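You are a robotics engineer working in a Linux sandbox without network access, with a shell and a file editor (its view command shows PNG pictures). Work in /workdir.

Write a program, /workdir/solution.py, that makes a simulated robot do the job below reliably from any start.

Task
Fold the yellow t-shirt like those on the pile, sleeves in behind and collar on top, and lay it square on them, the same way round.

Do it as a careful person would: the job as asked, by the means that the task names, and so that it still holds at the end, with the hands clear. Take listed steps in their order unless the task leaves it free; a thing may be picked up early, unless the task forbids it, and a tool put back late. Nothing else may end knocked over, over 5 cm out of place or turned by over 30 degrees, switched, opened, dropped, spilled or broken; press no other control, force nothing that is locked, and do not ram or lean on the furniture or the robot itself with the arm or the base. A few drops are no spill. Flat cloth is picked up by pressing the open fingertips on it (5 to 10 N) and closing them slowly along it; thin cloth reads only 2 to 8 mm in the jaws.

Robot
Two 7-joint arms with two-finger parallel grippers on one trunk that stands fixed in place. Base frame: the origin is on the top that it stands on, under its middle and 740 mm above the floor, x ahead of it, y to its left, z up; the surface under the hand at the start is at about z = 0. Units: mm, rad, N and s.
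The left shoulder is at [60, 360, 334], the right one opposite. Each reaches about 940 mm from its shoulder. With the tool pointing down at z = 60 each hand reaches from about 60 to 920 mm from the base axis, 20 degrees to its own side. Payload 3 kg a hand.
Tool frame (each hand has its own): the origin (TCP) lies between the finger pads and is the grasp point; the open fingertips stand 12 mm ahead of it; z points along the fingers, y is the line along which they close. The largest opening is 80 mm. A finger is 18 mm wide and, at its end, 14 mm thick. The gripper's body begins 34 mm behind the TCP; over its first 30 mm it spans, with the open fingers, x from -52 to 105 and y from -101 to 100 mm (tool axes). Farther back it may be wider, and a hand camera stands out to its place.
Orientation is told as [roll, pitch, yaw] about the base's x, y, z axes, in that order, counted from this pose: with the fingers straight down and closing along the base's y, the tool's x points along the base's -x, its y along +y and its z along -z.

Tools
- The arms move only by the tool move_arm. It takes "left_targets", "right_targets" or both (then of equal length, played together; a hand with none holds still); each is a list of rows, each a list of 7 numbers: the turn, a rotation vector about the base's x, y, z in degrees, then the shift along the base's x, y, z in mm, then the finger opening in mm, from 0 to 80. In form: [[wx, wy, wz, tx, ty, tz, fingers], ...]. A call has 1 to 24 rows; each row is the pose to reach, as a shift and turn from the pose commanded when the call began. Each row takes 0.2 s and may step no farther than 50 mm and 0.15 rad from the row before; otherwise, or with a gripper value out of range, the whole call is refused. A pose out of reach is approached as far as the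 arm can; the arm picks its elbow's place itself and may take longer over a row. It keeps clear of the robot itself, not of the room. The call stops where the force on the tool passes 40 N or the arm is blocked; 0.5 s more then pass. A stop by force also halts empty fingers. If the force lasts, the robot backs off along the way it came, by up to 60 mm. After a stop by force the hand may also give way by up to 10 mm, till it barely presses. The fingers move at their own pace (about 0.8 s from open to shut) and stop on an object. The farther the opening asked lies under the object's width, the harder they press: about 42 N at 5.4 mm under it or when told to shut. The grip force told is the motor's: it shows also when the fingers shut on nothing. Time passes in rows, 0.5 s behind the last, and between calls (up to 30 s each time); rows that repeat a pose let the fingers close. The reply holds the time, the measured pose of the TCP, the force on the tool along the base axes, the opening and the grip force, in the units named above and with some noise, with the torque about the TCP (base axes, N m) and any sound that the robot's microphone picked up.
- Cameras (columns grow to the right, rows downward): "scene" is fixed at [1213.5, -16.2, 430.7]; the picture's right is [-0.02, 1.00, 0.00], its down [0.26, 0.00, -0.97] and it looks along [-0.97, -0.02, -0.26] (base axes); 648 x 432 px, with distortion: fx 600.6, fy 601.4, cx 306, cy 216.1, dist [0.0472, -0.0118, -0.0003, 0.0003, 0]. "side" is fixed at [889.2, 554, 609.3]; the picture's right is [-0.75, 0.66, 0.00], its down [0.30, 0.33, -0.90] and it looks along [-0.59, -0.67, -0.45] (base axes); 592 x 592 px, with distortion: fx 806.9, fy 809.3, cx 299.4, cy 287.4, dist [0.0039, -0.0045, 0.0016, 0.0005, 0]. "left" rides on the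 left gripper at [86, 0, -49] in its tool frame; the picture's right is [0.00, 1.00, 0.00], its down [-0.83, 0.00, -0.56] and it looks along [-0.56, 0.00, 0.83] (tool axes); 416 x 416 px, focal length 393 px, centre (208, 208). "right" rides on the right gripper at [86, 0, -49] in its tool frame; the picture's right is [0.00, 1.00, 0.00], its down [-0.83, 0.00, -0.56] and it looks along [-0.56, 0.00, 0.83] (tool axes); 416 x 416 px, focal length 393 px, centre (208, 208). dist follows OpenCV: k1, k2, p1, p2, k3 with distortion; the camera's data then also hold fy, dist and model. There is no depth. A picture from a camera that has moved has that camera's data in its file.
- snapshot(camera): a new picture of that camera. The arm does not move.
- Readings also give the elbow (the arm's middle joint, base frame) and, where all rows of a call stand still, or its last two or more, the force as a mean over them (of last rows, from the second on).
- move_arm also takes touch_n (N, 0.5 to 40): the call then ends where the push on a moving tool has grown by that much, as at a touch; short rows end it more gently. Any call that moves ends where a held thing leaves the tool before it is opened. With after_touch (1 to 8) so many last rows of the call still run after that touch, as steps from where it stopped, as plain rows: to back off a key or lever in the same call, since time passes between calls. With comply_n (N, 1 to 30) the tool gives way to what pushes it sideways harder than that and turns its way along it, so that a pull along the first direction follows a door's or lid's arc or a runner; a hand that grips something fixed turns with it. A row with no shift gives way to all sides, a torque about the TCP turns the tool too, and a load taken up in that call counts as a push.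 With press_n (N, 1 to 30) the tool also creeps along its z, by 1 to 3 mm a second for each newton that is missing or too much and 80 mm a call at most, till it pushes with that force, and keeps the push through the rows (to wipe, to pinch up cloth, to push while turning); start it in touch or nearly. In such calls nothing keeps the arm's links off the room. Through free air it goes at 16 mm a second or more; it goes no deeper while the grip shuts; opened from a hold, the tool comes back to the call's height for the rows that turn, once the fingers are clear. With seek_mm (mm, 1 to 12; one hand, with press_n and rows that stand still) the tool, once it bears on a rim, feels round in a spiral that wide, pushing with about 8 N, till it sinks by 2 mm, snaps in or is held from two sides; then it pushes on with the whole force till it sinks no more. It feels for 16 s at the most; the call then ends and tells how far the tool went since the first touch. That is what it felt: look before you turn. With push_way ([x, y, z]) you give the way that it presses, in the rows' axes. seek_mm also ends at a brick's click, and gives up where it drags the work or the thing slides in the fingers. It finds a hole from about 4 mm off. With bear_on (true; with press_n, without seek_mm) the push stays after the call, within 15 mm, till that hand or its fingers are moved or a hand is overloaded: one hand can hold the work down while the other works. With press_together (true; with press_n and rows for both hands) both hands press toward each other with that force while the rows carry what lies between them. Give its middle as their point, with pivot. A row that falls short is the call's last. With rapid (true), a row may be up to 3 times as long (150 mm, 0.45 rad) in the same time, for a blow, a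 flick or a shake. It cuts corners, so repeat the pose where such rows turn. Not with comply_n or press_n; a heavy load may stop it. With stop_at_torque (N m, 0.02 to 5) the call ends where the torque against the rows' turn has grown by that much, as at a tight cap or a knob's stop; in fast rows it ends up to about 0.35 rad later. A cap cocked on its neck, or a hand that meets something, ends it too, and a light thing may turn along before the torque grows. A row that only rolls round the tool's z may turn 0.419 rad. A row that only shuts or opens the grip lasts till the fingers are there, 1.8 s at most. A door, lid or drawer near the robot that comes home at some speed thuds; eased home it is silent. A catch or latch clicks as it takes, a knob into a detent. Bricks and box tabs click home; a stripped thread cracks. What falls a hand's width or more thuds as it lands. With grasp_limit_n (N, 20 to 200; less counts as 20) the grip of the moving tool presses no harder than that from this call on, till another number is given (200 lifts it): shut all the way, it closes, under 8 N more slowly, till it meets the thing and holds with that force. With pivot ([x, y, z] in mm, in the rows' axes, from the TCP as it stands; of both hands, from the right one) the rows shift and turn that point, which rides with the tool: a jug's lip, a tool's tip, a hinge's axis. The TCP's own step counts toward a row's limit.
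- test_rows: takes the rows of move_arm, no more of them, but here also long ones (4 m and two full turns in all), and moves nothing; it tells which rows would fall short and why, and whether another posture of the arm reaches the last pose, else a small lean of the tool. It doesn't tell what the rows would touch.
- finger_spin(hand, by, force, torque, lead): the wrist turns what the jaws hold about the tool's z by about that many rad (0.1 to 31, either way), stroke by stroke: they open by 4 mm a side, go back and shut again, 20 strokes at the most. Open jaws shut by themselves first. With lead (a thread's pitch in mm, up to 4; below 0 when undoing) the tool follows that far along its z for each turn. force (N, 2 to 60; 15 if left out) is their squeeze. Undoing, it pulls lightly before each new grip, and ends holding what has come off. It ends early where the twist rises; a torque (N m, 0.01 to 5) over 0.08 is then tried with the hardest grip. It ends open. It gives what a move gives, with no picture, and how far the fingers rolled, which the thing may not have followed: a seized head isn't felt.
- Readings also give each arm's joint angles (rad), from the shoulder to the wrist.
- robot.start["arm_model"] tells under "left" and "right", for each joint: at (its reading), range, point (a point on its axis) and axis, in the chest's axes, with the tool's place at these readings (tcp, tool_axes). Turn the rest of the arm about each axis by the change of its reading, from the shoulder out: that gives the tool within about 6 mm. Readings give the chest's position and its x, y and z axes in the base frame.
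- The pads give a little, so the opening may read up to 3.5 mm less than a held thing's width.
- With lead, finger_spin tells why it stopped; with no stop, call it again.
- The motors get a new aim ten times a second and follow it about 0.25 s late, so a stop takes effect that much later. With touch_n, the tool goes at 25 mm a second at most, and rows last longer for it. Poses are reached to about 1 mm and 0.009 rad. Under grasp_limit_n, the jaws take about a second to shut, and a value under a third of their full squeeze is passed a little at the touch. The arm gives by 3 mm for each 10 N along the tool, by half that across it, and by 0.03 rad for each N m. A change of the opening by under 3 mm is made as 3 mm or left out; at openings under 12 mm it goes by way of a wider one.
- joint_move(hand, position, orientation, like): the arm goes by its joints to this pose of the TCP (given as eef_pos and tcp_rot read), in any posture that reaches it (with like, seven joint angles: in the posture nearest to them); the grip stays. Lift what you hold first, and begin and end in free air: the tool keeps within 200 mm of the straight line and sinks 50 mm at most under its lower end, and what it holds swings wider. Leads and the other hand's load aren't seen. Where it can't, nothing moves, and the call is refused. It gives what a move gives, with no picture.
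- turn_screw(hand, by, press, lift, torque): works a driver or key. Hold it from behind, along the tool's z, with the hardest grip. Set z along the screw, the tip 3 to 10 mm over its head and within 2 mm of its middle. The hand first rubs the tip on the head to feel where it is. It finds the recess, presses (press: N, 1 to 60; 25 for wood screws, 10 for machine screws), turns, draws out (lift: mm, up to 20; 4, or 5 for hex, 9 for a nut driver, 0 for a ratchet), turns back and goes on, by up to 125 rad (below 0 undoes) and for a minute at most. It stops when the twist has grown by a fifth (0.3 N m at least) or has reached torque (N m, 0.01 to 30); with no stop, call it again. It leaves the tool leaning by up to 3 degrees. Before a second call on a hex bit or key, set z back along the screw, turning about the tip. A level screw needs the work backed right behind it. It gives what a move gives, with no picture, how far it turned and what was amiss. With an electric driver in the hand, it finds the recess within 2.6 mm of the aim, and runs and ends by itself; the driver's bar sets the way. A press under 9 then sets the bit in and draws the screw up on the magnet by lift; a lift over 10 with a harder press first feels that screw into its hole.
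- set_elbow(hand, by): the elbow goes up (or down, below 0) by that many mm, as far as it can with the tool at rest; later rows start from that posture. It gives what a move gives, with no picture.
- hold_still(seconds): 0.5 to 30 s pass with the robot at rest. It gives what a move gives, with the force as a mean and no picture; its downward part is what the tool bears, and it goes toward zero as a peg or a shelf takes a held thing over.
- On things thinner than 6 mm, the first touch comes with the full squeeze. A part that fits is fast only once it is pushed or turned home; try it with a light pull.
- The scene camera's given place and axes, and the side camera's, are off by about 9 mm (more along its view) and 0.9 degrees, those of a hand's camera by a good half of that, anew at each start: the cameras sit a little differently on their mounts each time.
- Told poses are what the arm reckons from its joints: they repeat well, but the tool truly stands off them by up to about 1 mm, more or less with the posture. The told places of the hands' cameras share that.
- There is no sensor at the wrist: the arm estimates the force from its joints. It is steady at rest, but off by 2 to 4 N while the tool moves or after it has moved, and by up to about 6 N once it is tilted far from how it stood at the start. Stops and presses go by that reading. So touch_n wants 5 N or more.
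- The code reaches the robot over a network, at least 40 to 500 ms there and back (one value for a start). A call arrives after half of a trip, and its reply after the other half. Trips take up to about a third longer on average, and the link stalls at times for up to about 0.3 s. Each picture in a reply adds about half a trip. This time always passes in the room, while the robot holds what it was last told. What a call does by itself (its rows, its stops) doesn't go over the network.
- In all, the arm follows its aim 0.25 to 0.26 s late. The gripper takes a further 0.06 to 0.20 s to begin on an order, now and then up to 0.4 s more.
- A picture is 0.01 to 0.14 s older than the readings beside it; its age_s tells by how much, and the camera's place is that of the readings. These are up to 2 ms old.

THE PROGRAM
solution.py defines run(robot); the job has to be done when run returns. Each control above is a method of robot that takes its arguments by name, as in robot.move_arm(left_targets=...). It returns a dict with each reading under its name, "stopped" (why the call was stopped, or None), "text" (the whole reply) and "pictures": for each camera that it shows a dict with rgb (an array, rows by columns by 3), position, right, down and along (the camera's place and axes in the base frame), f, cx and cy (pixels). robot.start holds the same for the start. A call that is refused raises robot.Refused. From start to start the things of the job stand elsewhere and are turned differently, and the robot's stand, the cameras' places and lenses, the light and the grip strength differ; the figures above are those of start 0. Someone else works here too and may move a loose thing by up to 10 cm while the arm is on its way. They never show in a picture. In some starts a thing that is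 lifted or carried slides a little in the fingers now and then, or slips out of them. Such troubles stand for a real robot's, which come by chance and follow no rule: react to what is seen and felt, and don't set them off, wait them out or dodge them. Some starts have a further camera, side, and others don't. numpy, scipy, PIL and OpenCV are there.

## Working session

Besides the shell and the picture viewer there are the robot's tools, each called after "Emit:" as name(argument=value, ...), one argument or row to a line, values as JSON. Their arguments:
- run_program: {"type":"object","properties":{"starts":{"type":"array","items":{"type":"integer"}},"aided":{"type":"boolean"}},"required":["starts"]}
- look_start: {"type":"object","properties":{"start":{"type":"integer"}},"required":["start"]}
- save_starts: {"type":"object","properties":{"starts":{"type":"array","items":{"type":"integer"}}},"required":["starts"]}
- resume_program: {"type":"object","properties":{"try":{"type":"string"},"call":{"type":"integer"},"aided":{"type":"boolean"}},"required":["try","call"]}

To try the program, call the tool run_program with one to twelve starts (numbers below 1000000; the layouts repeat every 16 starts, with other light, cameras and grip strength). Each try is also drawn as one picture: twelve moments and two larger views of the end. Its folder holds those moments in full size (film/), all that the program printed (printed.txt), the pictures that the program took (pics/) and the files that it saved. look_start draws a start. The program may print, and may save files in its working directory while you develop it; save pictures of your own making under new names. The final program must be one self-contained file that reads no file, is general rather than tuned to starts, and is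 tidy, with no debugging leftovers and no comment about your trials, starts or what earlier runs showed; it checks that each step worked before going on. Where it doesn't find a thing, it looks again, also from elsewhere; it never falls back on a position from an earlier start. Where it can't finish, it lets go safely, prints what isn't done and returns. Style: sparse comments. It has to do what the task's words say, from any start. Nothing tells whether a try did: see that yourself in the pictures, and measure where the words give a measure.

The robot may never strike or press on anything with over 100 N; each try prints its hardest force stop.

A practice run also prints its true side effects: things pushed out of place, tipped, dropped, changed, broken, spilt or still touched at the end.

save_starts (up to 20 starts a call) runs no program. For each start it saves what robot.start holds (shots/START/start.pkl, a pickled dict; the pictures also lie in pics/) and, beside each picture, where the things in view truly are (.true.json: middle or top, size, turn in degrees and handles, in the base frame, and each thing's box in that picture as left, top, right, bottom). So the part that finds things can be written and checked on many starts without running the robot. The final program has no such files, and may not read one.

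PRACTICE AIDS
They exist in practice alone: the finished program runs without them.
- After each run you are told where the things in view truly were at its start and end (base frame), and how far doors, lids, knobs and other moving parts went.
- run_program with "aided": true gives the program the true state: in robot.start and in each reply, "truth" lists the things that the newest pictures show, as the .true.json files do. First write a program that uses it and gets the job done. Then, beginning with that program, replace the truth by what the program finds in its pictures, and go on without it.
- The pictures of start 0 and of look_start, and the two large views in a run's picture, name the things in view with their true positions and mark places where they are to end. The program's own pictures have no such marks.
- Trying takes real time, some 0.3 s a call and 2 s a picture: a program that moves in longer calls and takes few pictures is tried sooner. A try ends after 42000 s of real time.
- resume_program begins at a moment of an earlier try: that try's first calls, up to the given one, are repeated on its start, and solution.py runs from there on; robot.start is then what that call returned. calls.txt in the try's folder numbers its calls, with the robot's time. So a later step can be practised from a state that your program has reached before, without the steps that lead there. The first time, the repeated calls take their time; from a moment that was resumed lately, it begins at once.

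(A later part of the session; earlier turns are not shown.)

```bash
cd /workdir; ls; tail -n 30 runs/033_start1016/log.txt; echo ------; tail -n 30 runs/033_start952/log.txt
```

```text
__pycache__
data
dev
m.py
m2.py
mk.sh
mont.py
pics
runs
shots
solution.py
solution_025.py
solution_027.py
solution_032.py
src
src_014
src_016
src_018
src_022
src_024
src_027
src_032
start0
view
MOVE FAILED lay_on_pile/perform
#169 move_arm 6  lay_on_pile/perform/lift t=367.3 (10s)  left hand out of reach, approached as far as the arm can: row 1 (row 1: the arm would meet the robot's body; short by 19.0 mm and 0.052 rad)
       l [348.2, 349.3, 76.5] [ 10.  -3. -96.] F [1.4, 2.3, 0.7] op 38.1 q [ 0.35  0.09 -0.69  3.   -1.22 -0.2  -0.77]
       r [331.3, 204.4, 94.9] [-5. -6. 84.] F [0.8, 0.2, -3.0] op 37.8 q [ 1.29  0.54 -0.16  2.02  0.06  0.46 -0.36]
MOVE FAILED lay_on_pile/perform/lift
#170 move_arm 24  lay_on_pile/perform/lift t=368.7 (6s) STOP stopped in row 2 (left hand): the arm was blocked (arm near the robot's body); the commanded pose is now the measured one left hand out of reach, approached as far as the arm can: row 2 (row 2: the arm would meet the robot's body; short by 5.0 mm and 0.122 rad)
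       l [348.6, 349.3, 80.3] [ 11.  -3. -99.] F [-0.4, 3.8, 1.0] op 38.1 q [ 0.37  0.08 -0.71  3.   -1.24 -0.19 -0.82]
       r [331.6, 199.4, 96.8] [-5. -6. 84.] F [0.2, -1.2, -1.1] op 37.8 q [ 1.28  0.53 -0.16  2.04  0.06  0.45 -0.36]
MOVE FAILED lay_on_pile/perform/lift
#171 move_arm 6  lay_on_pile/perform/lift t=369.6 (1s)  left hand out of reach, approached as far as the arm can: row 1 (row 1: the arm would meet the robot's body; short by 20.0 mm and 0.052 rad)
       l [348.5, 349.3, 80.2] [ 10.  -3. -99.] F [-0.3, 3.9, 0.9] op 38.1 q [ 0.37  0.08 -0.71  3.   -1.24 -0.19 -0.82]
       r [330.8, 198.6, 117.0] [-5. -6. 84.] F [-0.2, 0.0, -3.2] op 37.8 q [ 1.28  0.48 -0.16  2.05  0.05  0.49 -0.35]
MOVE FAILED lay_on_pile/perform/lift
#172 move_arm 24  lay_on_pile/perform/lift t=371.1 (3s)  left hand out of reach, approached as far as the arm can: row 2 (row 2: the arm would meet the robot's body; short by 5.0 mm and 0.14 rad)
       l [348.9, 348.9, 85.7] [  11.   -1. -107.] F [1.3, 3.0, -1.2] op 38.1 q [ 0.32  0.03 -0.66  3.02 -1.2  -0.16 -0.98]
       r [331.4, 178.3, 126.2] [-5. -6. 83.] F [1.6, 1.0, -2.1] op 37.8 q [ 1.28  0.42 -0.17  2.12  0.04  0.47 -0.35]
MOVE FAILED lay_on_pile/perform/lift
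#173 move_arm 9  withdraw/lift t=371.9 (1s) STOP stopped in row 1 (left hand): the arm was blocked (arm near the robot's body); the commanded pose is now the measured one
       l [348.8, 348.9, 85.7] [  11.   -1. -107.] F [0.8, 3.3, -0.9] op 38.1 q [ 0.33  0.03 -0.67  3.02 -1.2  -0.16 -0.99]
       r [331.4, 178.4, 126.1] [-5. -6. 83.] F [1.4, 0.6, -1.9] op 37.8 q [ 1.28  0.42 -0.17  2.12  0.04  0.48 -0.35]
MOVE FAILED withdraw/lift
#174 move_arm 24  withdraw/lift t=378.7 (4s) 
       l [352.2, 348.5, 293.3] [-14.  32. 150.] F [0.4, 4.4, 0.3] op 38.1 q [-0.53 -0.7   0.18  2.84 -2.38 -0.55 -1.39]
       r [337.5, -199.9, 297.6] [-3. -8. 65.] F [0.7, 0.9, -0.9] op 37.8 q [ 0.85 -0.84 -0.36  2.89 -0.3   0.93 -0.39]
#175 move_arm 1  withdraw/lift t=379.7 (1s) 
       l [353.9, 349.1, 308.6] [-14.  36. 152.] F [1.5, 2.3, -0.6] op 38.1 q [-0.51 -0.76  0.13  2.86 -2.35 -0.55 -1.39]
       r [339.1, -230.3, 312.1] [-3. -7. 61.] F [1.7, 0.1, -3.2] op 37.8 q [ 0.79 -0.92 -0.38  2.88 -0.33  1.02 -0.37]
#176 move_arm 3  withdraw/lift t=380.9 (1s) 
       l [354.0, 349.3, 308.5] [-28.  33. 132.] F [0.1, 3.1, 1.0] op 38.1 q [-0.39 -0.8   0.06  2.88 -2.42 -0.45 -1.58]
       r [339.6, -231.7, 311.7] [-3. -7. 61.] F [1.7, 0.0, -2.3] op 37.8 q [ 0.79 -0.92 -0.38  2.88 -0.33  1.03 -0.38]
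------
MOVE FAILED lay_on_pile/perform
#167 move_arm 7  lay_on_pile/perform/lift t=390.7 (13s)  left hand out of reach, approached as far as the arm can: row 1 (row 1: the arm would meet the robot's body; short by 16.0 mm and 0.035 rad)
       l [351.3, 349.8, 80.2] [ 10.  -3. -96.] F [-1.2, 0.0, -0.9] op 38.5 q [ 0.29  0.08 -0.63  2.99 -1.26 -0.18 -0.73]
       r [338.1, 205.2, 95.4] [-5. -6. 84.] F [0.3, 1.3, -0.9] op 37.8 q [ 1.3   0.55 -0.18  2.    0.08  0.47 -0.38]
MOVE FAILED lay_on_pile/perform/lift
#168 move_arm 24  lay_on_pile/perform/lift t=392.3 (8s)  left hand out of reach, approached as far as the arm can: row 2 (row 2: the arm would meet the robot's body; short by 5.0 mm and 0.105 rad)
       l [350.6, 349.5, 85.5] [  11.   -2. -101.] F [0.1, 1.2, -0.5] op 38.5 q [ 0.35  0.04 -0.69  3.02 -1.17 -0.17 -0.92]
       r [338.2, 185.0, 105.1] [-5. -6. 83.] F [-0.1, 2.4, -1.1] op 37.8 q [ 1.3   0.49 -0.19  2.08  0.07  0.46 -0.37]
MOVE FAILED lay_on_pile/perform/lift
#169 move_arm 8  lay_on_pile/perform/lift t=393.7 (5s) STOP stopped in row 1 (left hand): the arm was blocked (arm near the robot's body); the commanded pose is now the measured one
       l [350.6, 349.8, 85.5] [  11.   -2. -101.] F [-0.6, -0.7, 0.3] op 38.5 q [ 0.34  0.04 -0.68  3.03 -1.17 -0.17 -0.92]
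       r [338.2, 185.0, 104.6] [-5. -6. 83.] F [-0.1, 1.9, -0.6] op 37.8 q [ 1.3   0.49 -0.19  2.08  0.07  0.46 -0.37]
MOVE FAILED lay_on_pile/perform/lift
#170 move_arm 24  lay_on_pile/perform/lift t=395.0 (6s) STOP stopped in row 3 (left hand): the arm was blocked (arm near the robot's body); the commanded pose is now the measured one
       l [350.6, 349.3, 87.8] [  12.   -1. -107.] F [-1.1, 0.6, 1.3] op 38.5 q [ 0.33  0.02 -0.68  3.02 -1.22 -0.16 -0.97]
       r [337.8, 181.2, 106.1] [-5. -6. 83.] F [-0.6, 1.5, -0.9] op 37.8 q [ 1.29  0.48 -0.19  2.09  0.07  0.45 -0.37]
MOVE FAILED lay_on_pile/perform/lift
#171 move_arm 7  withdraw/lift t=399.0 (5s) STOP stopped in row 3 (left hand): the arm was blocked (arm near the robot's body); the commanded pose is now the measured one
       l [350.2, 351.2, 113.6] [  17.   -5. -108.] F [-0.5, 0.8, 0.6] op 38.5 q [-0.85  0.    0.39  2.92 -1.79 -0.26 -0.5 ]
       r [337.8, 181.2, 134.7] [-5. -6. 83.] F [-0.7, 1.1, -0.5] op 37.8 q [ 1.3   0.42 -0.2   2.1   0.05  0.51 -0.36]
MOVE FAILED withdraw/lift
#172 move_arm 24  withdraw/lift t=404.7 (3s) 
       l [355.8, 349.5, 294.8] [-30.  23. 113.] F [0.2, 0.6, -1.2] op 38.5 q [-0.2  -0.66 -0.09  2.81 -2.6  -0.45 -1.76]
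       r [338.2, -200.1, 298.4] [-4. -7. 67.] F [-1.2, 1.1, -1.2] op 37.8 q [ 0.88 -0.84 -0.38  2.88 -0.34  0.95 -0.39]
#173 move_arm 1  withdraw/lift t=405.6 (1s) 
       l [357.4, 350.0, 308.5] [-32.  27. 116.] F [0.1, 1.0, -1.9] op 38.5 q [-0.21 -0.72 -0.1   2.83 -2.56 -0.44 -1.74]
       r [339.5, -230.3, 311.5] [-3. -7. 63.] F [-1.3, 1.7, -2.0] op 37.8 q [ 0.81 -0.92 -0.4   2.88 -0.34  1.03 -0.4 ]
#174 move_arm 1  withdraw/lift t=406.6 (1s) 
       l [357.2, 350.0, 308.6] [-32.  27. 116.] F [0.1, 0.6, -2.1] op 38.5 q [-0.21 -0.72 -0.1   2.83 -2.57 -0.44 -1.74]
       r [339.5, -230.6, 311.8] [-3. -7. 63.] F [-1.1, 1.5, -2.1] op 37.8 q [ 0.81 -0.92 -0.4   2.88 -0.34  1.03 -0.4 ]
```

```bash
cd /workdir; wc -l src/* solution_032.py; diff -r src src_032; cat mk.sh; cat src/f_job*
```

```text
   105 src/a_geometry.py
   205 src/b_planner.py
   148 src/c_driver.py
   157 src/d_vision.py
   162 src/e_moves.py
   303 src/f_job.py
  1080 solution_032.py
  2160 total
diff -r src/b_planner.py src_032/b_planner.py
107c107
<             faults.append(short_of(np.maximum(beside - 18, bottom - self.pile.top), 0, 3))
---
>             faults.append(short_of(np.maximum(beside - 10, bottom - self.pile.top), 8, 3))
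#!/bin/bash
cd /workdir; cat src/*.py "$@" > solution.py; python3 -m py_compile solution.py


# The job

SURVEY = (("left", (440, 400), 720), ("left", (430, 0), 620), ("right", (440, -400), 720), ("right", (430, 0), 620))
TRIES = 4
PLAY = 18.0  # how far the packet gives under a hand before it slides on the pile


class Job:
    def __init__(self, robot):
        self.robot = robot
        self.driver = Driver(robot)
        self.planner = self.driver.planner
        self.errors = {hand: np.zeros(6) for hand in HANDS}
        self.views = []

    def picture(self, hand):
        return View(self.robot.snapshot(camera=hand)["pictures"][hand], self.driver.opening(hand), self.errors[hand])

    def look(self, target, height, hand=None, rolls=(-45, -100, 20, -150)):
        """A picture from straight above the target."""
        hand = hand or HANDS[int(target[1] < 0)]
        arm, found = self.planner.arms[hand], []
        for roll in rolls:
            yaw = bearing(np.subtract(target[:2], arm.shoulder[:2])) - arm.mirror * roll
            rot = leaned(upright(yaw), yaw, CAMERA_TILT)
            tip = np.array([*target[:2], height]) - rot @ (CAMERA_PLACE - UP * TIP)
            found.append(self.planner.posture({hand: Goal(tip, rot, OPEN, (15.0, 3.0, 3.0, 10.0))}, self.driver.rest))
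            if found[-1][1] < 2:
                break
        self.driver.go_to(min(found, key=lambda item: item[1])[0], [hand])
        self.driver.set_grips({hand: OPEN})
        self.views.append(self.picture(hand))
        return self.views[-1]

    def search(self, colour, views=None):
        views = views or [self.look(target, height, hand) for hand, target, height in SURVEY]
        seen = np.vstack([view.points(opened(getattr(view, colour), 9), 10, 2) for view in views])
        return np.median(seen, axis=0) if len(seen) > 100 else None

    def find(self, colour, near, height, z):
        """A view that shows the whole of a thing, and the points of its edge."""
        for attempt in range(6):
            near = self.search(colour) if near is None else near
            if near is None:
                continue
            view = self.look(near, min(height + 40 * attempt, 700), rolls=np.roll((-45, -100, 20, -150), -attempt))
            pixels, whole = view.rim(getattr(view, colour))
            points = view.ground(pixels, z)
            if whole:
                return view, points
            near = (points.min(0) + points.max(0)) / 2 if len(points) > 60 and attempt != 2 else None
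        raise Trouble(f"the {colour} shirt is not to be seen")

    def find_folded(self, colour, near, z):
        view, points = self.find(colour, near, 410 + z, z)
        return folded_shirt(view, colour, points, z)

    def find_pile(self, near=None):
        near = self.planner.pile.frame.origin if self.planner.pile else near
        self.planner.pile = Box(self.find_folded("blue", near, PILE_TOP - 8).frame, PILE_HALF, PILE_TOP)
        return self.planner.pile.frame

    def get_bearings(self):
        """Finds the shirt, the pile and the table's edges, and calibrates the hand cameras on the shirt."""
        self.driver.park()
        survey = [self.look(target, height, hand) for hand, target, height in SURVEY]
        near = self.search("yellow", survey)
        for _ in range(TRIES):
            shirt = match((), self.find("yellow", near, 600, 2)[1], range(0, 360, 10))[0].frame
            near = shirt.at(15)
            for hand in HANDS:
                views = [self.look(near, height, hand, rolls) for height, rolls in (
                    (600, (-140, -160)), (540, (-45, -70)), (600, (50, 25)))]
                self.errors[hand][:], misfit = calibrate(views, shirt)
                if misfit > 3:
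                    self.errors[hand][:] = 0
                    break
            else:
                break
        else:
            raise Trouble("the yellow shirt does not lie spread out")
        pile = self.find_pile(self.search("blue", survey))
        top, floor = (np.vstack([view.points(getattr(view, kind), 0, 8) for view in self.views])
                      for kind in ("table", "floor"))
        floor = floor[(np.linalg.norm(pile.local(floor), axis=1) > 170) & (np.linalg.norm(floor, axis=1) > 100)]
        self.planner.table = find_table(top, floor, near)
        return shirt

    def locate(self, guess, *choices):
        """The shirt near the guess, and which choice of folded sides it fits."""
        points = self.find("yellow", guess.at(10), 580, 4)[1]
        (shirt, stray), folded = min(((match(folded, points, (guess.yaw, guess.yaw + 25, guess.yaw - 25)), folded)
                                      for folded in choices), key=lambda item: item[0][1])
        if stray > 30:
            raise Trouble("the shirt has rucked up")
        return shirt, folded

    def in_place(self, hands, colour, polygon, z):
        """Whether what the hands see of a thing still lies within its outline."""
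        views = [self.picture(hand) for hand in hands]
        points = np.vstack([view.points(opened(getattr(view, colour), 7), z, 4) for view in views])
        outside = outline_distance(polygon, points)
        return (outside < 150).sum() < 50 or (outside[outside < 150] > 15).mean() < 0.03

    def best_way(self, ways, keys=key_rows, limit=70.0):
        """Cost, way and the posture to begin it from, for the way that the arms manage best."""
        best = np.inf, None, None
        for way in ways:
            cost, above = self.planner.rehearse(keys(way), self.driver.rest, min(limit, best[0]))
            if cost < best[0]:
                best = cost, way, above
            if cost < 1:
                break
        return best

    def room(self, cloth, frame):
        """How much room the cloth would have to spare there."""
        points = frame.world(cloth.outline[::10])
        bases = [np.linalg.norm(points - arm.shoulder[:2], axis=1) - 150 for arm in self.planner.arms.values()]
        return np.min([-self.planner.table.distance(points) - 20, self.planner.pile.distance(points) - 20,
                       np.linalg.norm(points, axis=1) - 90, *bases])

    def station(self, cloth, places, tasks, spots, z, good):
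        """The cheapest of the places from which the tasks can be done, with the slide that leads there."""
        here, limit, best = cloth.frame, 60.0, None
        least = min(self.room(cloth, here), 0) - 2
        for effort, place in sorted(places, key=lambda item: item[0]):
            if effort >= limit - good:
                break
            if min(self.room(cloth, here.toward(place, t)) for t in steps(12)) < least:
                continue
            cost, slide = 0.0, (0.0, None, None)
            for ways in tasks(cloth._replace(frame=place)):
                if cost < np.inf:
                    cost = max(cost, self.best_way(ways, limit=limit - effort)[0])
            if cost < np.inf and place is not here:
                ways = slides(self.planner.arms, here, place, spots(here.local(place.origin)), z)
                slide = self.best_way(ways, sparse_rows, limit - effort)
            if max(cost, slide[0]) + effort < limit:
                limit, best = max(cost, slide[0]) + effort, (place, *slide[1:])
        if best is None:
            raise Trouble("the arms find no place to work on the shirt")
        return best

    def approach(self, cloth, row, above, z):
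        """Brings the hands close over a row, and tells whether the cloth still lies where it was seen."""
        if not self.driver.go_to(above, list(row)):
            return False
        self.driver.set_grips({hand: goal.grip for hand, goal in row.items()})
        return self.driver.move(rise(row)[-2:0:-1]) and self.in_place(list(row), "yellow", cloth.border(10), z + 5)

    def slide(self, cloth, rows, above, z):
        if self.approach(cloth, rows[0], above, z):
            self.driver.rub([*rows, rows[-1]], 7)
        self.driver.lift(list(rows[0]))

    def holding(self, least):
        return all(self.driver.opening(hand) > least for hand in HANDS)

    def carry(self, way):
        """Pinches the cloth, moves it and lets go. If that fails it is put back, but for a fold that is half over."""
        driver, nip, pile = self.driver, way.nip, self.planner.pile
        if driver.rub(way.pinch, nip.press) and self.holding(nip.least):
            arrived, at = driver.move(way.carry), driver.nearest(way.carry)
            if not self.holding(EMPTY):
                go_on = not arrived and not way.lay and at >= len(way.carry) / 2
            else:
                go_on = arrived and (not way.lay or self.in_place(HANDS, "blue", pile.corners(), pile.top))
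            if go_on:
                driver.move(([] if arrived else way.carry[at:]) + way.lay + way.release)
                return True
            driver.move([*way.carry[at::-1], way.pinch[-1]])
        if driver.now("left").tip[2] < 50:
            driver.move(way.pinch[::-2] + way.pinch[:1])
        return False

    def perform(self, cloth, ways, z):
        _, way, above = self.best_way(ways)
        done = bool(way) and self.approach(cloth, way.pinch[0], above, z) and self.carry(way)
        self.let_go()
        return done

    def bring(self, shirt, folded, misses, tasks):
        """Slides the shirt until the tasks can be done where it lies; after misses it rather tries elsewhere."""
        handling = sliding(folded)
        self.find_pile()
        for attempt in range(3):
            here = shirt.frame
            places = [(0.0 if attempt else 3.0 * misses ** 2, here)]
            for x, y, turn in itertools.product(range(-150, 151, 30), range(-150, 151, 50), handling.turns):
                effort = 3 + 2 * attempt + np.hypot(x, y) / 35 + abs(turn) * handling.effort
                if (x or y or turn) and np.hypot(x, y) >= abs(turn) * handling.pull:
                    places.append((effort, Frame(here.origin + (x, y, 0), here.yaw + turn)))
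            place, rows, above = self.station(shirt, places, tasks, handling.spots, handling.z, 2)
            if rows is None:
                break
            self.slide(shirt, rows, above, handling.z)
            shirt = self.locate(place, folded)[0]
        return shirt

    def fold_sides(self, guess):
        def tasks(shirt):
            return [side_folds(shirt, sign) for sign in SIDES if sign not in folded]

        shirt, folded = self.locate(guess, ())
        for sign in SIDES:
            for misses in range(TRIES):
                if misses or not folded:
                    shirt = self.bring(shirt, folded, misses, tasks)
                self.perform(shirt, side_folds(shirt, sign, misses), 4)
                shirt, folded = self.locate(shirt.frame, folded, (*folded, sign))
                if sign in folded:
                    break
            else:
                raise Trouble("the sides are not folded in")
        return shirt

    def fold_in_half(self, strip):
        for misses in range(TRIES):
            strip = self.bring(strip, SIDES, misses, lambda strip: [half_folds(strip)])
            self.perform(strip, half_folds(strip, misses), 6)
            points = self.find("yellow", strip.frame.at(-50), 500, 10)[1]
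            if np.ptp(strip.frame.local(points)[:, 0]) < 250:
                return middle_of(points)
            strip = self.locate(strip.frame, SIDES)[0]
        raise Trouble("the shirt is not folded in half")

    def lay_on_pile(self, near):
        misses = 0
        for attempt in range(2 + TRIES):
            pile = self.find_pile()
            packet = self.find_folded("yellow", near, 10)
            here = packet.frame
            places = [(abs(wrapped(here.yaw - pile.yaw)) / 15, here)]
            for x, y, turn in itertools.product((340, 400, 460), (-140, -70, 0, 70, 140), (0, 20, -20, 40, -40)):
                effort = 3 + 2 * attempt + abs(turn) / 15 + np.linalg.norm(pile.local((x, y))) / 200
                places.append((effort, Frame((x, y), here.yaw + wrapped(pile.yaw + turn - here.yaw))))
            place, rows, above = self.station(packet, places, lambda packet: [carries(packet, pile)],
                                              lambda way: ((0, 0),), 16, 4)
            near = place.origin
            if rows:
                self.slide(packet, rows, above, 10)
            elif self.perform(packet, carries(packet, pile, min(misses, 3)), 10):
                return
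            else:
                misses += 1
        raise Trouble("the shirt is not on the pile")

    def find_on_pile(self):
        return self.find_folded("yellow", self.planner.pile.frame.origin, PILE_TOP + 8)

    def square_up(self):
        pile = self.planner.pile.frame
        for attempt in range(3):
            packet = self.find_on_pile()
            here, corners = packet.frame, CORNERS * packet.outline.max(0)
            off = np.linalg.norm(pile.local(here.world(corners)) - corners, axis=1).max()
            if attempt == 2 or off < 17:
                return packet
            goal = Frame(pile.origin, here.yaw + wrapped(pile.yaw - here.yaw))
            ways = slides(self.planner.arms, here, here.toward(goal, 1 + PLAY / off), ((0, 0),), PILE_TOP + 16)
            _, rows, above = self.best_way(ways, sparse_rows, 15)
            if rows:
                self.slide(packet, rows, above, PILE_TOP + 8)

    def smooth(self, packet):
        _, rows, above = self.best_way(pats(packet.frame, PILE_TOP + 13), sparse_rows, 15)
        if rows:
            if self.approach(packet, rows[0], above, PILE_TOP + 8):
                self.driver.move(rows)
            self.driver.lift(list(rows[0]))

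    def check(self):
        packet, pile = self.find_on_pile(), self.planner.pile
        border = pile.frame.local(packet.border())
        excess = np.array([border.max(0), -border.min(0)]) - pile.half
        turn = wrapped(packet.frame.yaw - pile.frame.yaw)
        if np.abs([*excess, excess.sum(0)]).max() > 25 or abs(turn) > 15:
            raise Trouble("the shirt does not lie square on the pile")

    def let_go(self):
        self.driver.set_grips({hand: max(self.driver.grip[hand], 30) for hand in HANDS})
        self.driver.lift(HANDS)

    def withdraw(self):
        if min(self.driver.now(hand).tip[2] for hand in HANDS) < HOVER - 20:
            self.let_go()
        self.driver.park()


def run(robot):
    job = Job(robot)
    try:
        try:
            job.lay_on_pile(job.fold_in_half(job.fold_sides(job.get_bearings())))
            job.smooth(job.square_up())
            job.check()
        finally:
            job.withdraw()
    except (Trouble, robot.Refused) as trouble:
        print("Not finished:", trouble)
```

```bash
cd /workdir; cat src/a_geometry.py src/b_planner.py
```

```text
"""Folds the yellow t-shirt and lays it on the pile.

Both sides are folded onto the back, the collar end is folded down over the hem, and
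the packet is carried to the pile by its collar end. Lengths are mm, angles degrees.
"""
import itertools
from collections import namedtuple

import cv2
import numpy as np
from scipy.optimize import least_squares
from scipy.spatial.transform import Rotation

HANDS = ("left", "right")
UP = np.array([0.0, 0.0, 1.0])
DOWNWARD = np.diag([-1.0, 1.0, -1.0])
CORNERS = np.array([(1, 1), (1, -1), (-1, -1), (-1, 1)])
TIP = 12.0
OPEN = 80.0
EMPTY = 0.5


class Trouble(Exception):
    """A step could not be done."""


def heading(angle):
    return np.array([np.cos(np.radians(angle)), np.sin(np.radians(angle)), 0.0])


def bearing(vector):
    return float(np.degrees(np.arctan2(vector[1], vector[0])))


def wrapped(angle):
    return (angle + 180.0) % 360.0 - 180.0


def turned(rot, axis, angle):
    return Rotation.from_rotvec(axis * np.radians(angle)).as_matrix() @ rot


def upright(yaw):
    return turned(DOWNWARD, UP, yaw)


def leaned(rot, way, angle):
    """Tips the wrist toward the bearing `way`."""
    return turned(rot, heading(way + 90), angle)


def steps(count):
    return np.arange(1, count + 1) / count


def other(hand):
    return HANDS[hand == "left"]


class Frame:
    """A place on the table: u runs along yaw, v to the left of it."""

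    def __init__(self, origin, yaw):
        self.origin = np.array([origin[0], origin[1], 0.0])
        self.yaw = float(yaw)
        self.axes = np.array([heading(yaw), heading(yaw + 90)])

    def at(self, u, v=0.0, z=0.0):
        return self.origin + u * self.axes[0] + v * self.axes[1] + z * UP

    def world(self, points):
        return self.origin[:2] + np.asarray(points) @ self.axes[:, :2]

    def local(self, points):
        return (np.asarray(points)[..., :2] - self.origin[:2]) @ self.axes[:, :2].T

    def moved(self, u, v=0.0):
        return Frame(self.at(u, v), self.yaw)

    def toward(self, goal, part):
        return Frame(self.origin + (goal.origin - self.origin) * part, self.yaw + (goal.yaw - self.yaw) * part)


class Box(namedtuple("Box", "frame half top")):
    def corners(self):
        return self.frame.world(CORNERS * self.half)

    def distance(self, points):
        """Signed distance in plan, negative inside."""
        excess = np.abs(self.frame.local(points)) - self.half
        return np.linalg.norm(np.maximum(excess, 0), axis=-1) + np.minimum(excess.max(-1), 0)


class Cloth(namedtuple("Cloth", "frame outline")):
    """The shirt as it was seen, with its outline in its own frame."""

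    def border(self, stride=1):
        return self.frame.world(self.outline[::stride])

    def edge(self, u, v, normal):
        """Where the outline really runs near (u, v), sought along the bearing out of it."""
        probe = Frame((u, v), normal)
        along, across = probe.local(self.outline).T
        near = along[(np.abs(across) < 3) & (along > -135) & (along < 30)]
        return probe.at(near.max() if len(near) else 0)[:2]


# Arm model and planning

# give: how far the fingertips may stray in plan, and the tool turn about its x, y and z
Goal = namedtuple("Goal", "tip rot grip give")
EXACT = (1.0, 2.0, 5.0, 3.0)
LOOSE = (1.0, 15.0, 12.0, 6.0)
SWEEP = (5.0, 8.0, 12.0, 8.0)
FADING = (22.0, 10.0, 12.0, 8.0)
LEVEL = (2.0, 0.5, 5.0, 3.0)
FREE = (20.0, 12.0, 12.0, 500.0)
HOVER = 240.0
CHAIR_TOP = 230.0
UPPER_ARM, WRIST = 10, 21


class Arm:
    """Kinematics of one arm, with its links covered by balls."""

    def __init__(self, start, hand):
        model = start["arm_model"][hand]
        chest, axes = np.array(start["chest position"], float), np.array(start["chest axes"], float)
        self.zero = np.array(model["at"])
        self.low, self.high = np.array(model["range"]).T + [[0.12], [-0.12]]
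        self.low[3], self.high[3], self.high[5] = 0.62, self.high[3] + 0.06, 2.7
        self.point = np.array(model["point"]) @ axes + chest
        self.axis = np.array(model["axis"]) @ axes
        self.axis /= np.linalg.norm(self.axis, axis=1)[:, None]
        self.tool = Rotation.from_matrix((np.array(model["tool_axes"]) @ axes).T).as_matrix()
        self.cross = np.array([np.cross(np.eye(3), axis) for axis in self.axis])
        self.cross2 = self.cross @ self.cross
        self.shoulder, upper, elbow, wrist = self.point[[0, 2, 3, 4]]
        self.mirror = -np.sign(self.shoulder[1])
        inward = self.axis * self.mirror
        up = (upper - self.shoulder) / np.linalg.norm(upper - self.shoulder)
        back = self.axis[4] * np.sign(self.axis[4] @ (elbow - wrist))
        tcp = np.array(model["tcp"]) @ axes + chest
        balls = [(0, self.shoulder - UP * h, r) for h, r in ((300, 95), (220, 84), (140, 62), (70, 64))]
        balls += [(0, self.shoulder + inward[1] * k, 64) for k in (-72, 0, 72)]
        balls += [(1, self.shoulder + up * h + inward[1] * k, 60) for h, k in ((70, 45), (150, 0), (220, 0))]
        balls += [(2, elbow + inward[3] * k, 58) for k in (-55, 0, 55)]
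        balls += [(3, wrist + back * 320 - inward[3] * 25, 58)]
        balls += [(4, wrist + back * h + inward[5] * k, r) for h, k, r in (
            (260, 0, 58), (200, 12, 58), (150, 55, 44), (100, 82, 36), (50, 88, 40), (0, 80, 53), (0, 0, 56))]
        balls += [(6, tcp + self.tool @ ball[:3], ball[3]) for ball in (
            (0, 0, -245, 48), (0, 0, -195, 48), (0, 0, -140, 48), (0, -62, -125, 30), (0, 62, -125, 30),
            (0, -72, -70, 35), (0, -24, -70, 35), (0, 24, -70, 35), (0, 72, -70, 35),
            (0, -90, -45, 13), (0, 90, -45, 13), (-37, -85, -49, 18), (-37, 85, -49, 18), (-30, 0, -57, 24),
            (86, 0, -51, 24), (48, 0, -72, 18))]
        self.link, self.ball, self.radius = map(np.array, zip(*balls))
        self.tip = tcp + self.tool[:, 2] * TIP

    def pose(self, joints):
        """Fingertip, tool axes and ball centres for rows of joint angles."""
        change = (joints - self.zero)[..., None, None]
        turns = np.eye(3) + np.sin(change) * self.cross + (1 - np.cos(change)) * self.cross2
        shifts = np.empty(joints.shape + (3,))
        rot, shift = np.eye(3), np.zeros(3)
        for i in range(7):
            pivot = rot @ self.point[i] + shift
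            rot = rot @ turns[:, i]
            shift = pivot - rot @ self.point[i]
            turns[:, i], shifts[:, i] = rot, shift
        balls = (turns[:, self.link] @ self.ball[..., None])[..., 0] + shifts[:, self.link]
        return rot @ self.tip + shift, rot @ self.tool, balls

    def idle_way(self, joints):
        """The joint motion that leaves the tool where it is."""
        tip, rot, _ = self.pose(joints + np.vstack([np.zeros(7), 1e-4 * np.eye(7)]))
        return np.linalg.svd(np.c_[(tip[1:] - tip[0]) / 1000, (rot[1:] - rot[0]).reshape(7, 9)].T)[2][-1]

    def swivel(self, balls):
        """How far the elbow stands outward of the upright plane through shoulder and wrist."""
        elbow, wrist = balls[:, UPPER_ARM + 1] - self.shoulder, balls[:, WRIST - 1] - self.shoulder
        return self.mirror * (elbow[:, 0] * wrist[:, 1] - elbow[:, 1] * wrist[:, 0]) / np.hypot(*wrist.T[:2])

    def guess(self, goal):
        way = bearing(goal.tip - 200 * goal.rot[:, 2] - self.shoulder)
        roll = self.mirror * (way - bearing(goal.rot[:, 1]) + 90)
        return np.radians([self.mirror * way, 15, 0, 125, 0, 40, wrapped(roll + 45) - 45])


def short_of(gap, wanted, scale):
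    return np.maximum(wanted - gap, 0) / scale


class Planner:
    """Bends rows of goals so that the arms reach them and keep clear of everything."""

    def __init__(self, start):
        self.arms = {hand: Arm(start, hand) for hand in HANDS}
        self.table = self.pile = None

    def crowding(self, hand, balls, others):
        radius = self.arms[hand].radius
        gap = np.linalg.norm(balls[:, :, None] - others[:, None], axis=-1) - radius[:, None] - radius
        own = np.linalg.norm(balls[:, WRIST:, None] - balls[:, None, :UPPER_ARM], axis=-1)
        own -= radius[WRIST:, None] + radius[:UPPER_ARM]
        balls, radius = balls[:, UPPER_ARM:], radius[UPPER_ARM:]
        bottom = balls[..., 2] - radius
        mast = np.linalg.norm(balls[..., :2], axis=-1) - radius
        faults = [short_of(gap.min(2), 24, 6), short_of(own.min(2), 25, 6), short_of(bottom, 6, 2),
                  short_of(np.minimum(mast - 22, np.maximum(mast - 75, bottom - 130)), 22, 6)]
        if self.pile:
            beside = self.pile.distance(balls) - radius
            faults.append(short_of(np.maximum(beside - 18, bottom - self.pile.top), 0, 3))
        if self.table:
            inside = -self.table.distance(balls) - radius
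            faults.append(short_of(np.maximum(inside, bottom - CHAIR_TOP), 0, 8))
        return np.hstack(faults)

    def solve(self, row, joints, swivels=None, alone=False):
        """One row, by the least joint motion as the robot does it, or with given elbow swivels."""
        hands, count = list(row), 7 * len(row)
        still = {hand: self.arms[hand].pose(joints[hand][None])[2] for hand in HANDS if hand not in row}
        idle = {hand: self.arms[hand].idle_way(joints[hand]) for hand in hands}

        def faults(batch):
            balls, parts = dict(still), []
            for i, hand in enumerate(hands):
                arm, goal, q = self.arms[hand], row[hand], batch[:, 7 * i:7 * i + 7]
                tip, rot, balls[hand] = arm.pose(q)
                if swivels:
                    posture = (arm.swivel(balls[hand]) - swivels[hand]) / 40
                else:
                    posture = (q - joints[hand]) @ idle[hand] / 0.004
                parts += [(tip - goal.tip) / (goal.give[0], goal.give[0], 1.0),
                          Rotation.from_matrix(goal.rot.T @ rot).as_rotvec(degrees=True) / goal.give[1:],
                          posture[:, None], short_of(np.minimum(q - arm.low, arm.high - q), 0, 0.02)]
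            if not alone:
                parts += [self.crowding(hand, balls[hand], balls[other(hand)]) for hand in hands]
            return np.hstack(parts)

        q = np.concatenate([joints[hand] for hand in hands])
        for _ in range(25 if swivels else 10):
            found = faults(q + np.vstack([np.zeros(count), 1e-5 * np.eye(count)]))
            slope = (found[1:] - found[0]) / 1e-5
            step = np.linalg.solve(slope @ slope.T + 5 * np.eye(count), -slope @ found[0])
            step *= min(1, 0.5 / (np.abs(step).max() + 1e-9))
            tries = q + np.outer((1, 0.5, 0.2, 0.05, 0), step)
            costs = (faults(tries) ** 2).sum(1)
            q, cost = tries[costs.argmin()], costs.min()
            if costs[-1] - cost < 0.02 or cost < 0.01:
                break
        return {**joints, **dict(zip(hands, q.reshape(-1, 7)))}, cost

    def follow(self, rows, joints, limit=np.inf):
        """The postures along the rows, and the cost of the worst."""
        postures, worst = [], 0.0
        for row in rows:
            joints, cost = self.solve(row, joints)
            postures.append(joints)
            worst = max(worst, cost)
            if worst > limit:
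                break
        return postures, worst

    def posture(self, row, joints, swivels=None):
        swivels = swivels or dict.fromkeys(row, 0.0)
        joints = {**joints, **{hand: self.arms[hand].guess(goal) for hand, goal in row.items()}}
        for hand, goal in row.items():
            joints = self.solve({hand: goal._replace(give=(10.0, 2.0, 2.0, 2.0))}, joints, swivels, alone=True)[0]
        return self.solve(row, joints, swivels)

    def jamming(self, row, ahead):
        """Cost of rubbing near the shoulder, where pressed fingers may dig into the table."""
        cost = 0.0
        for hand, goal in row.items():
            reach, way = (goal.tip - self.arms[hand].shoulder)[:2], (ahead[hand].tip - goal.tip)[:2]
            outward = reach @ way / np.linalg.norm(reach) / (np.linalg.norm(way) + 1)
            cost += short_of(np.linalg.norm(reach), 385 + 60 * outward, 28) ** 2 * (goal.tip[2] < 30)
        return cost

    def rehearse(self, rows, joints, limit):
        """Cost of the rows, and the posture above the first row that they are best begun from."""
        best, jamming = None, self.jamming(*rows[:2])
        limit -= jamming
        for swivel in (0, 70) if limit > 0 else ():
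            first, cost = self.posture(rows[0], joints, dict.fromkeys(HANDS, swivel))
            if cost < limit:
                cost = max(cost, self.follow(rows[1:], first, limit)[1])
            if cost < limit:
                above, rise_cost = self.follow(rise(rows[0]), first, limit)
                if rise_cost < limit:
                    limit, best = max(cost, rise_cost), above[-1]
            if best and limit < 1.5:
                break
        return (limit + jamming if best else np.inf), best


def rise(row):
    height = HOVER - min(goal.tip[2] for goal in row.values())
    return [{hand: goal._replace(tip=goal.tip + UP * height * t, give=np.maximum(goal.give, LOOSE if t > 0.2 else 0))
             for hand, goal in row.items()} for t in (0.12, 0.3, 0.48, 0.66, 0.84, 1)]


def parting(row):
    """Rows that take each hand over to its own side."""
    ways = {}
    for hand, side in zip(HANDS, (1, -1)):
        x, y, _ = row[hand].tip
        ways[hand] = (np.clip(x, 340, 520), side * max(side * y, 230), 300) - row[hand].tip
    return [{hand: goal._replace(tip=goal.tip + ways[hand] * t, give=FREE) for hand, goal in row.items()}
            for t in steps(int(max(map(np.linalg.norm, ways.values())) / 36) + 1)]
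```

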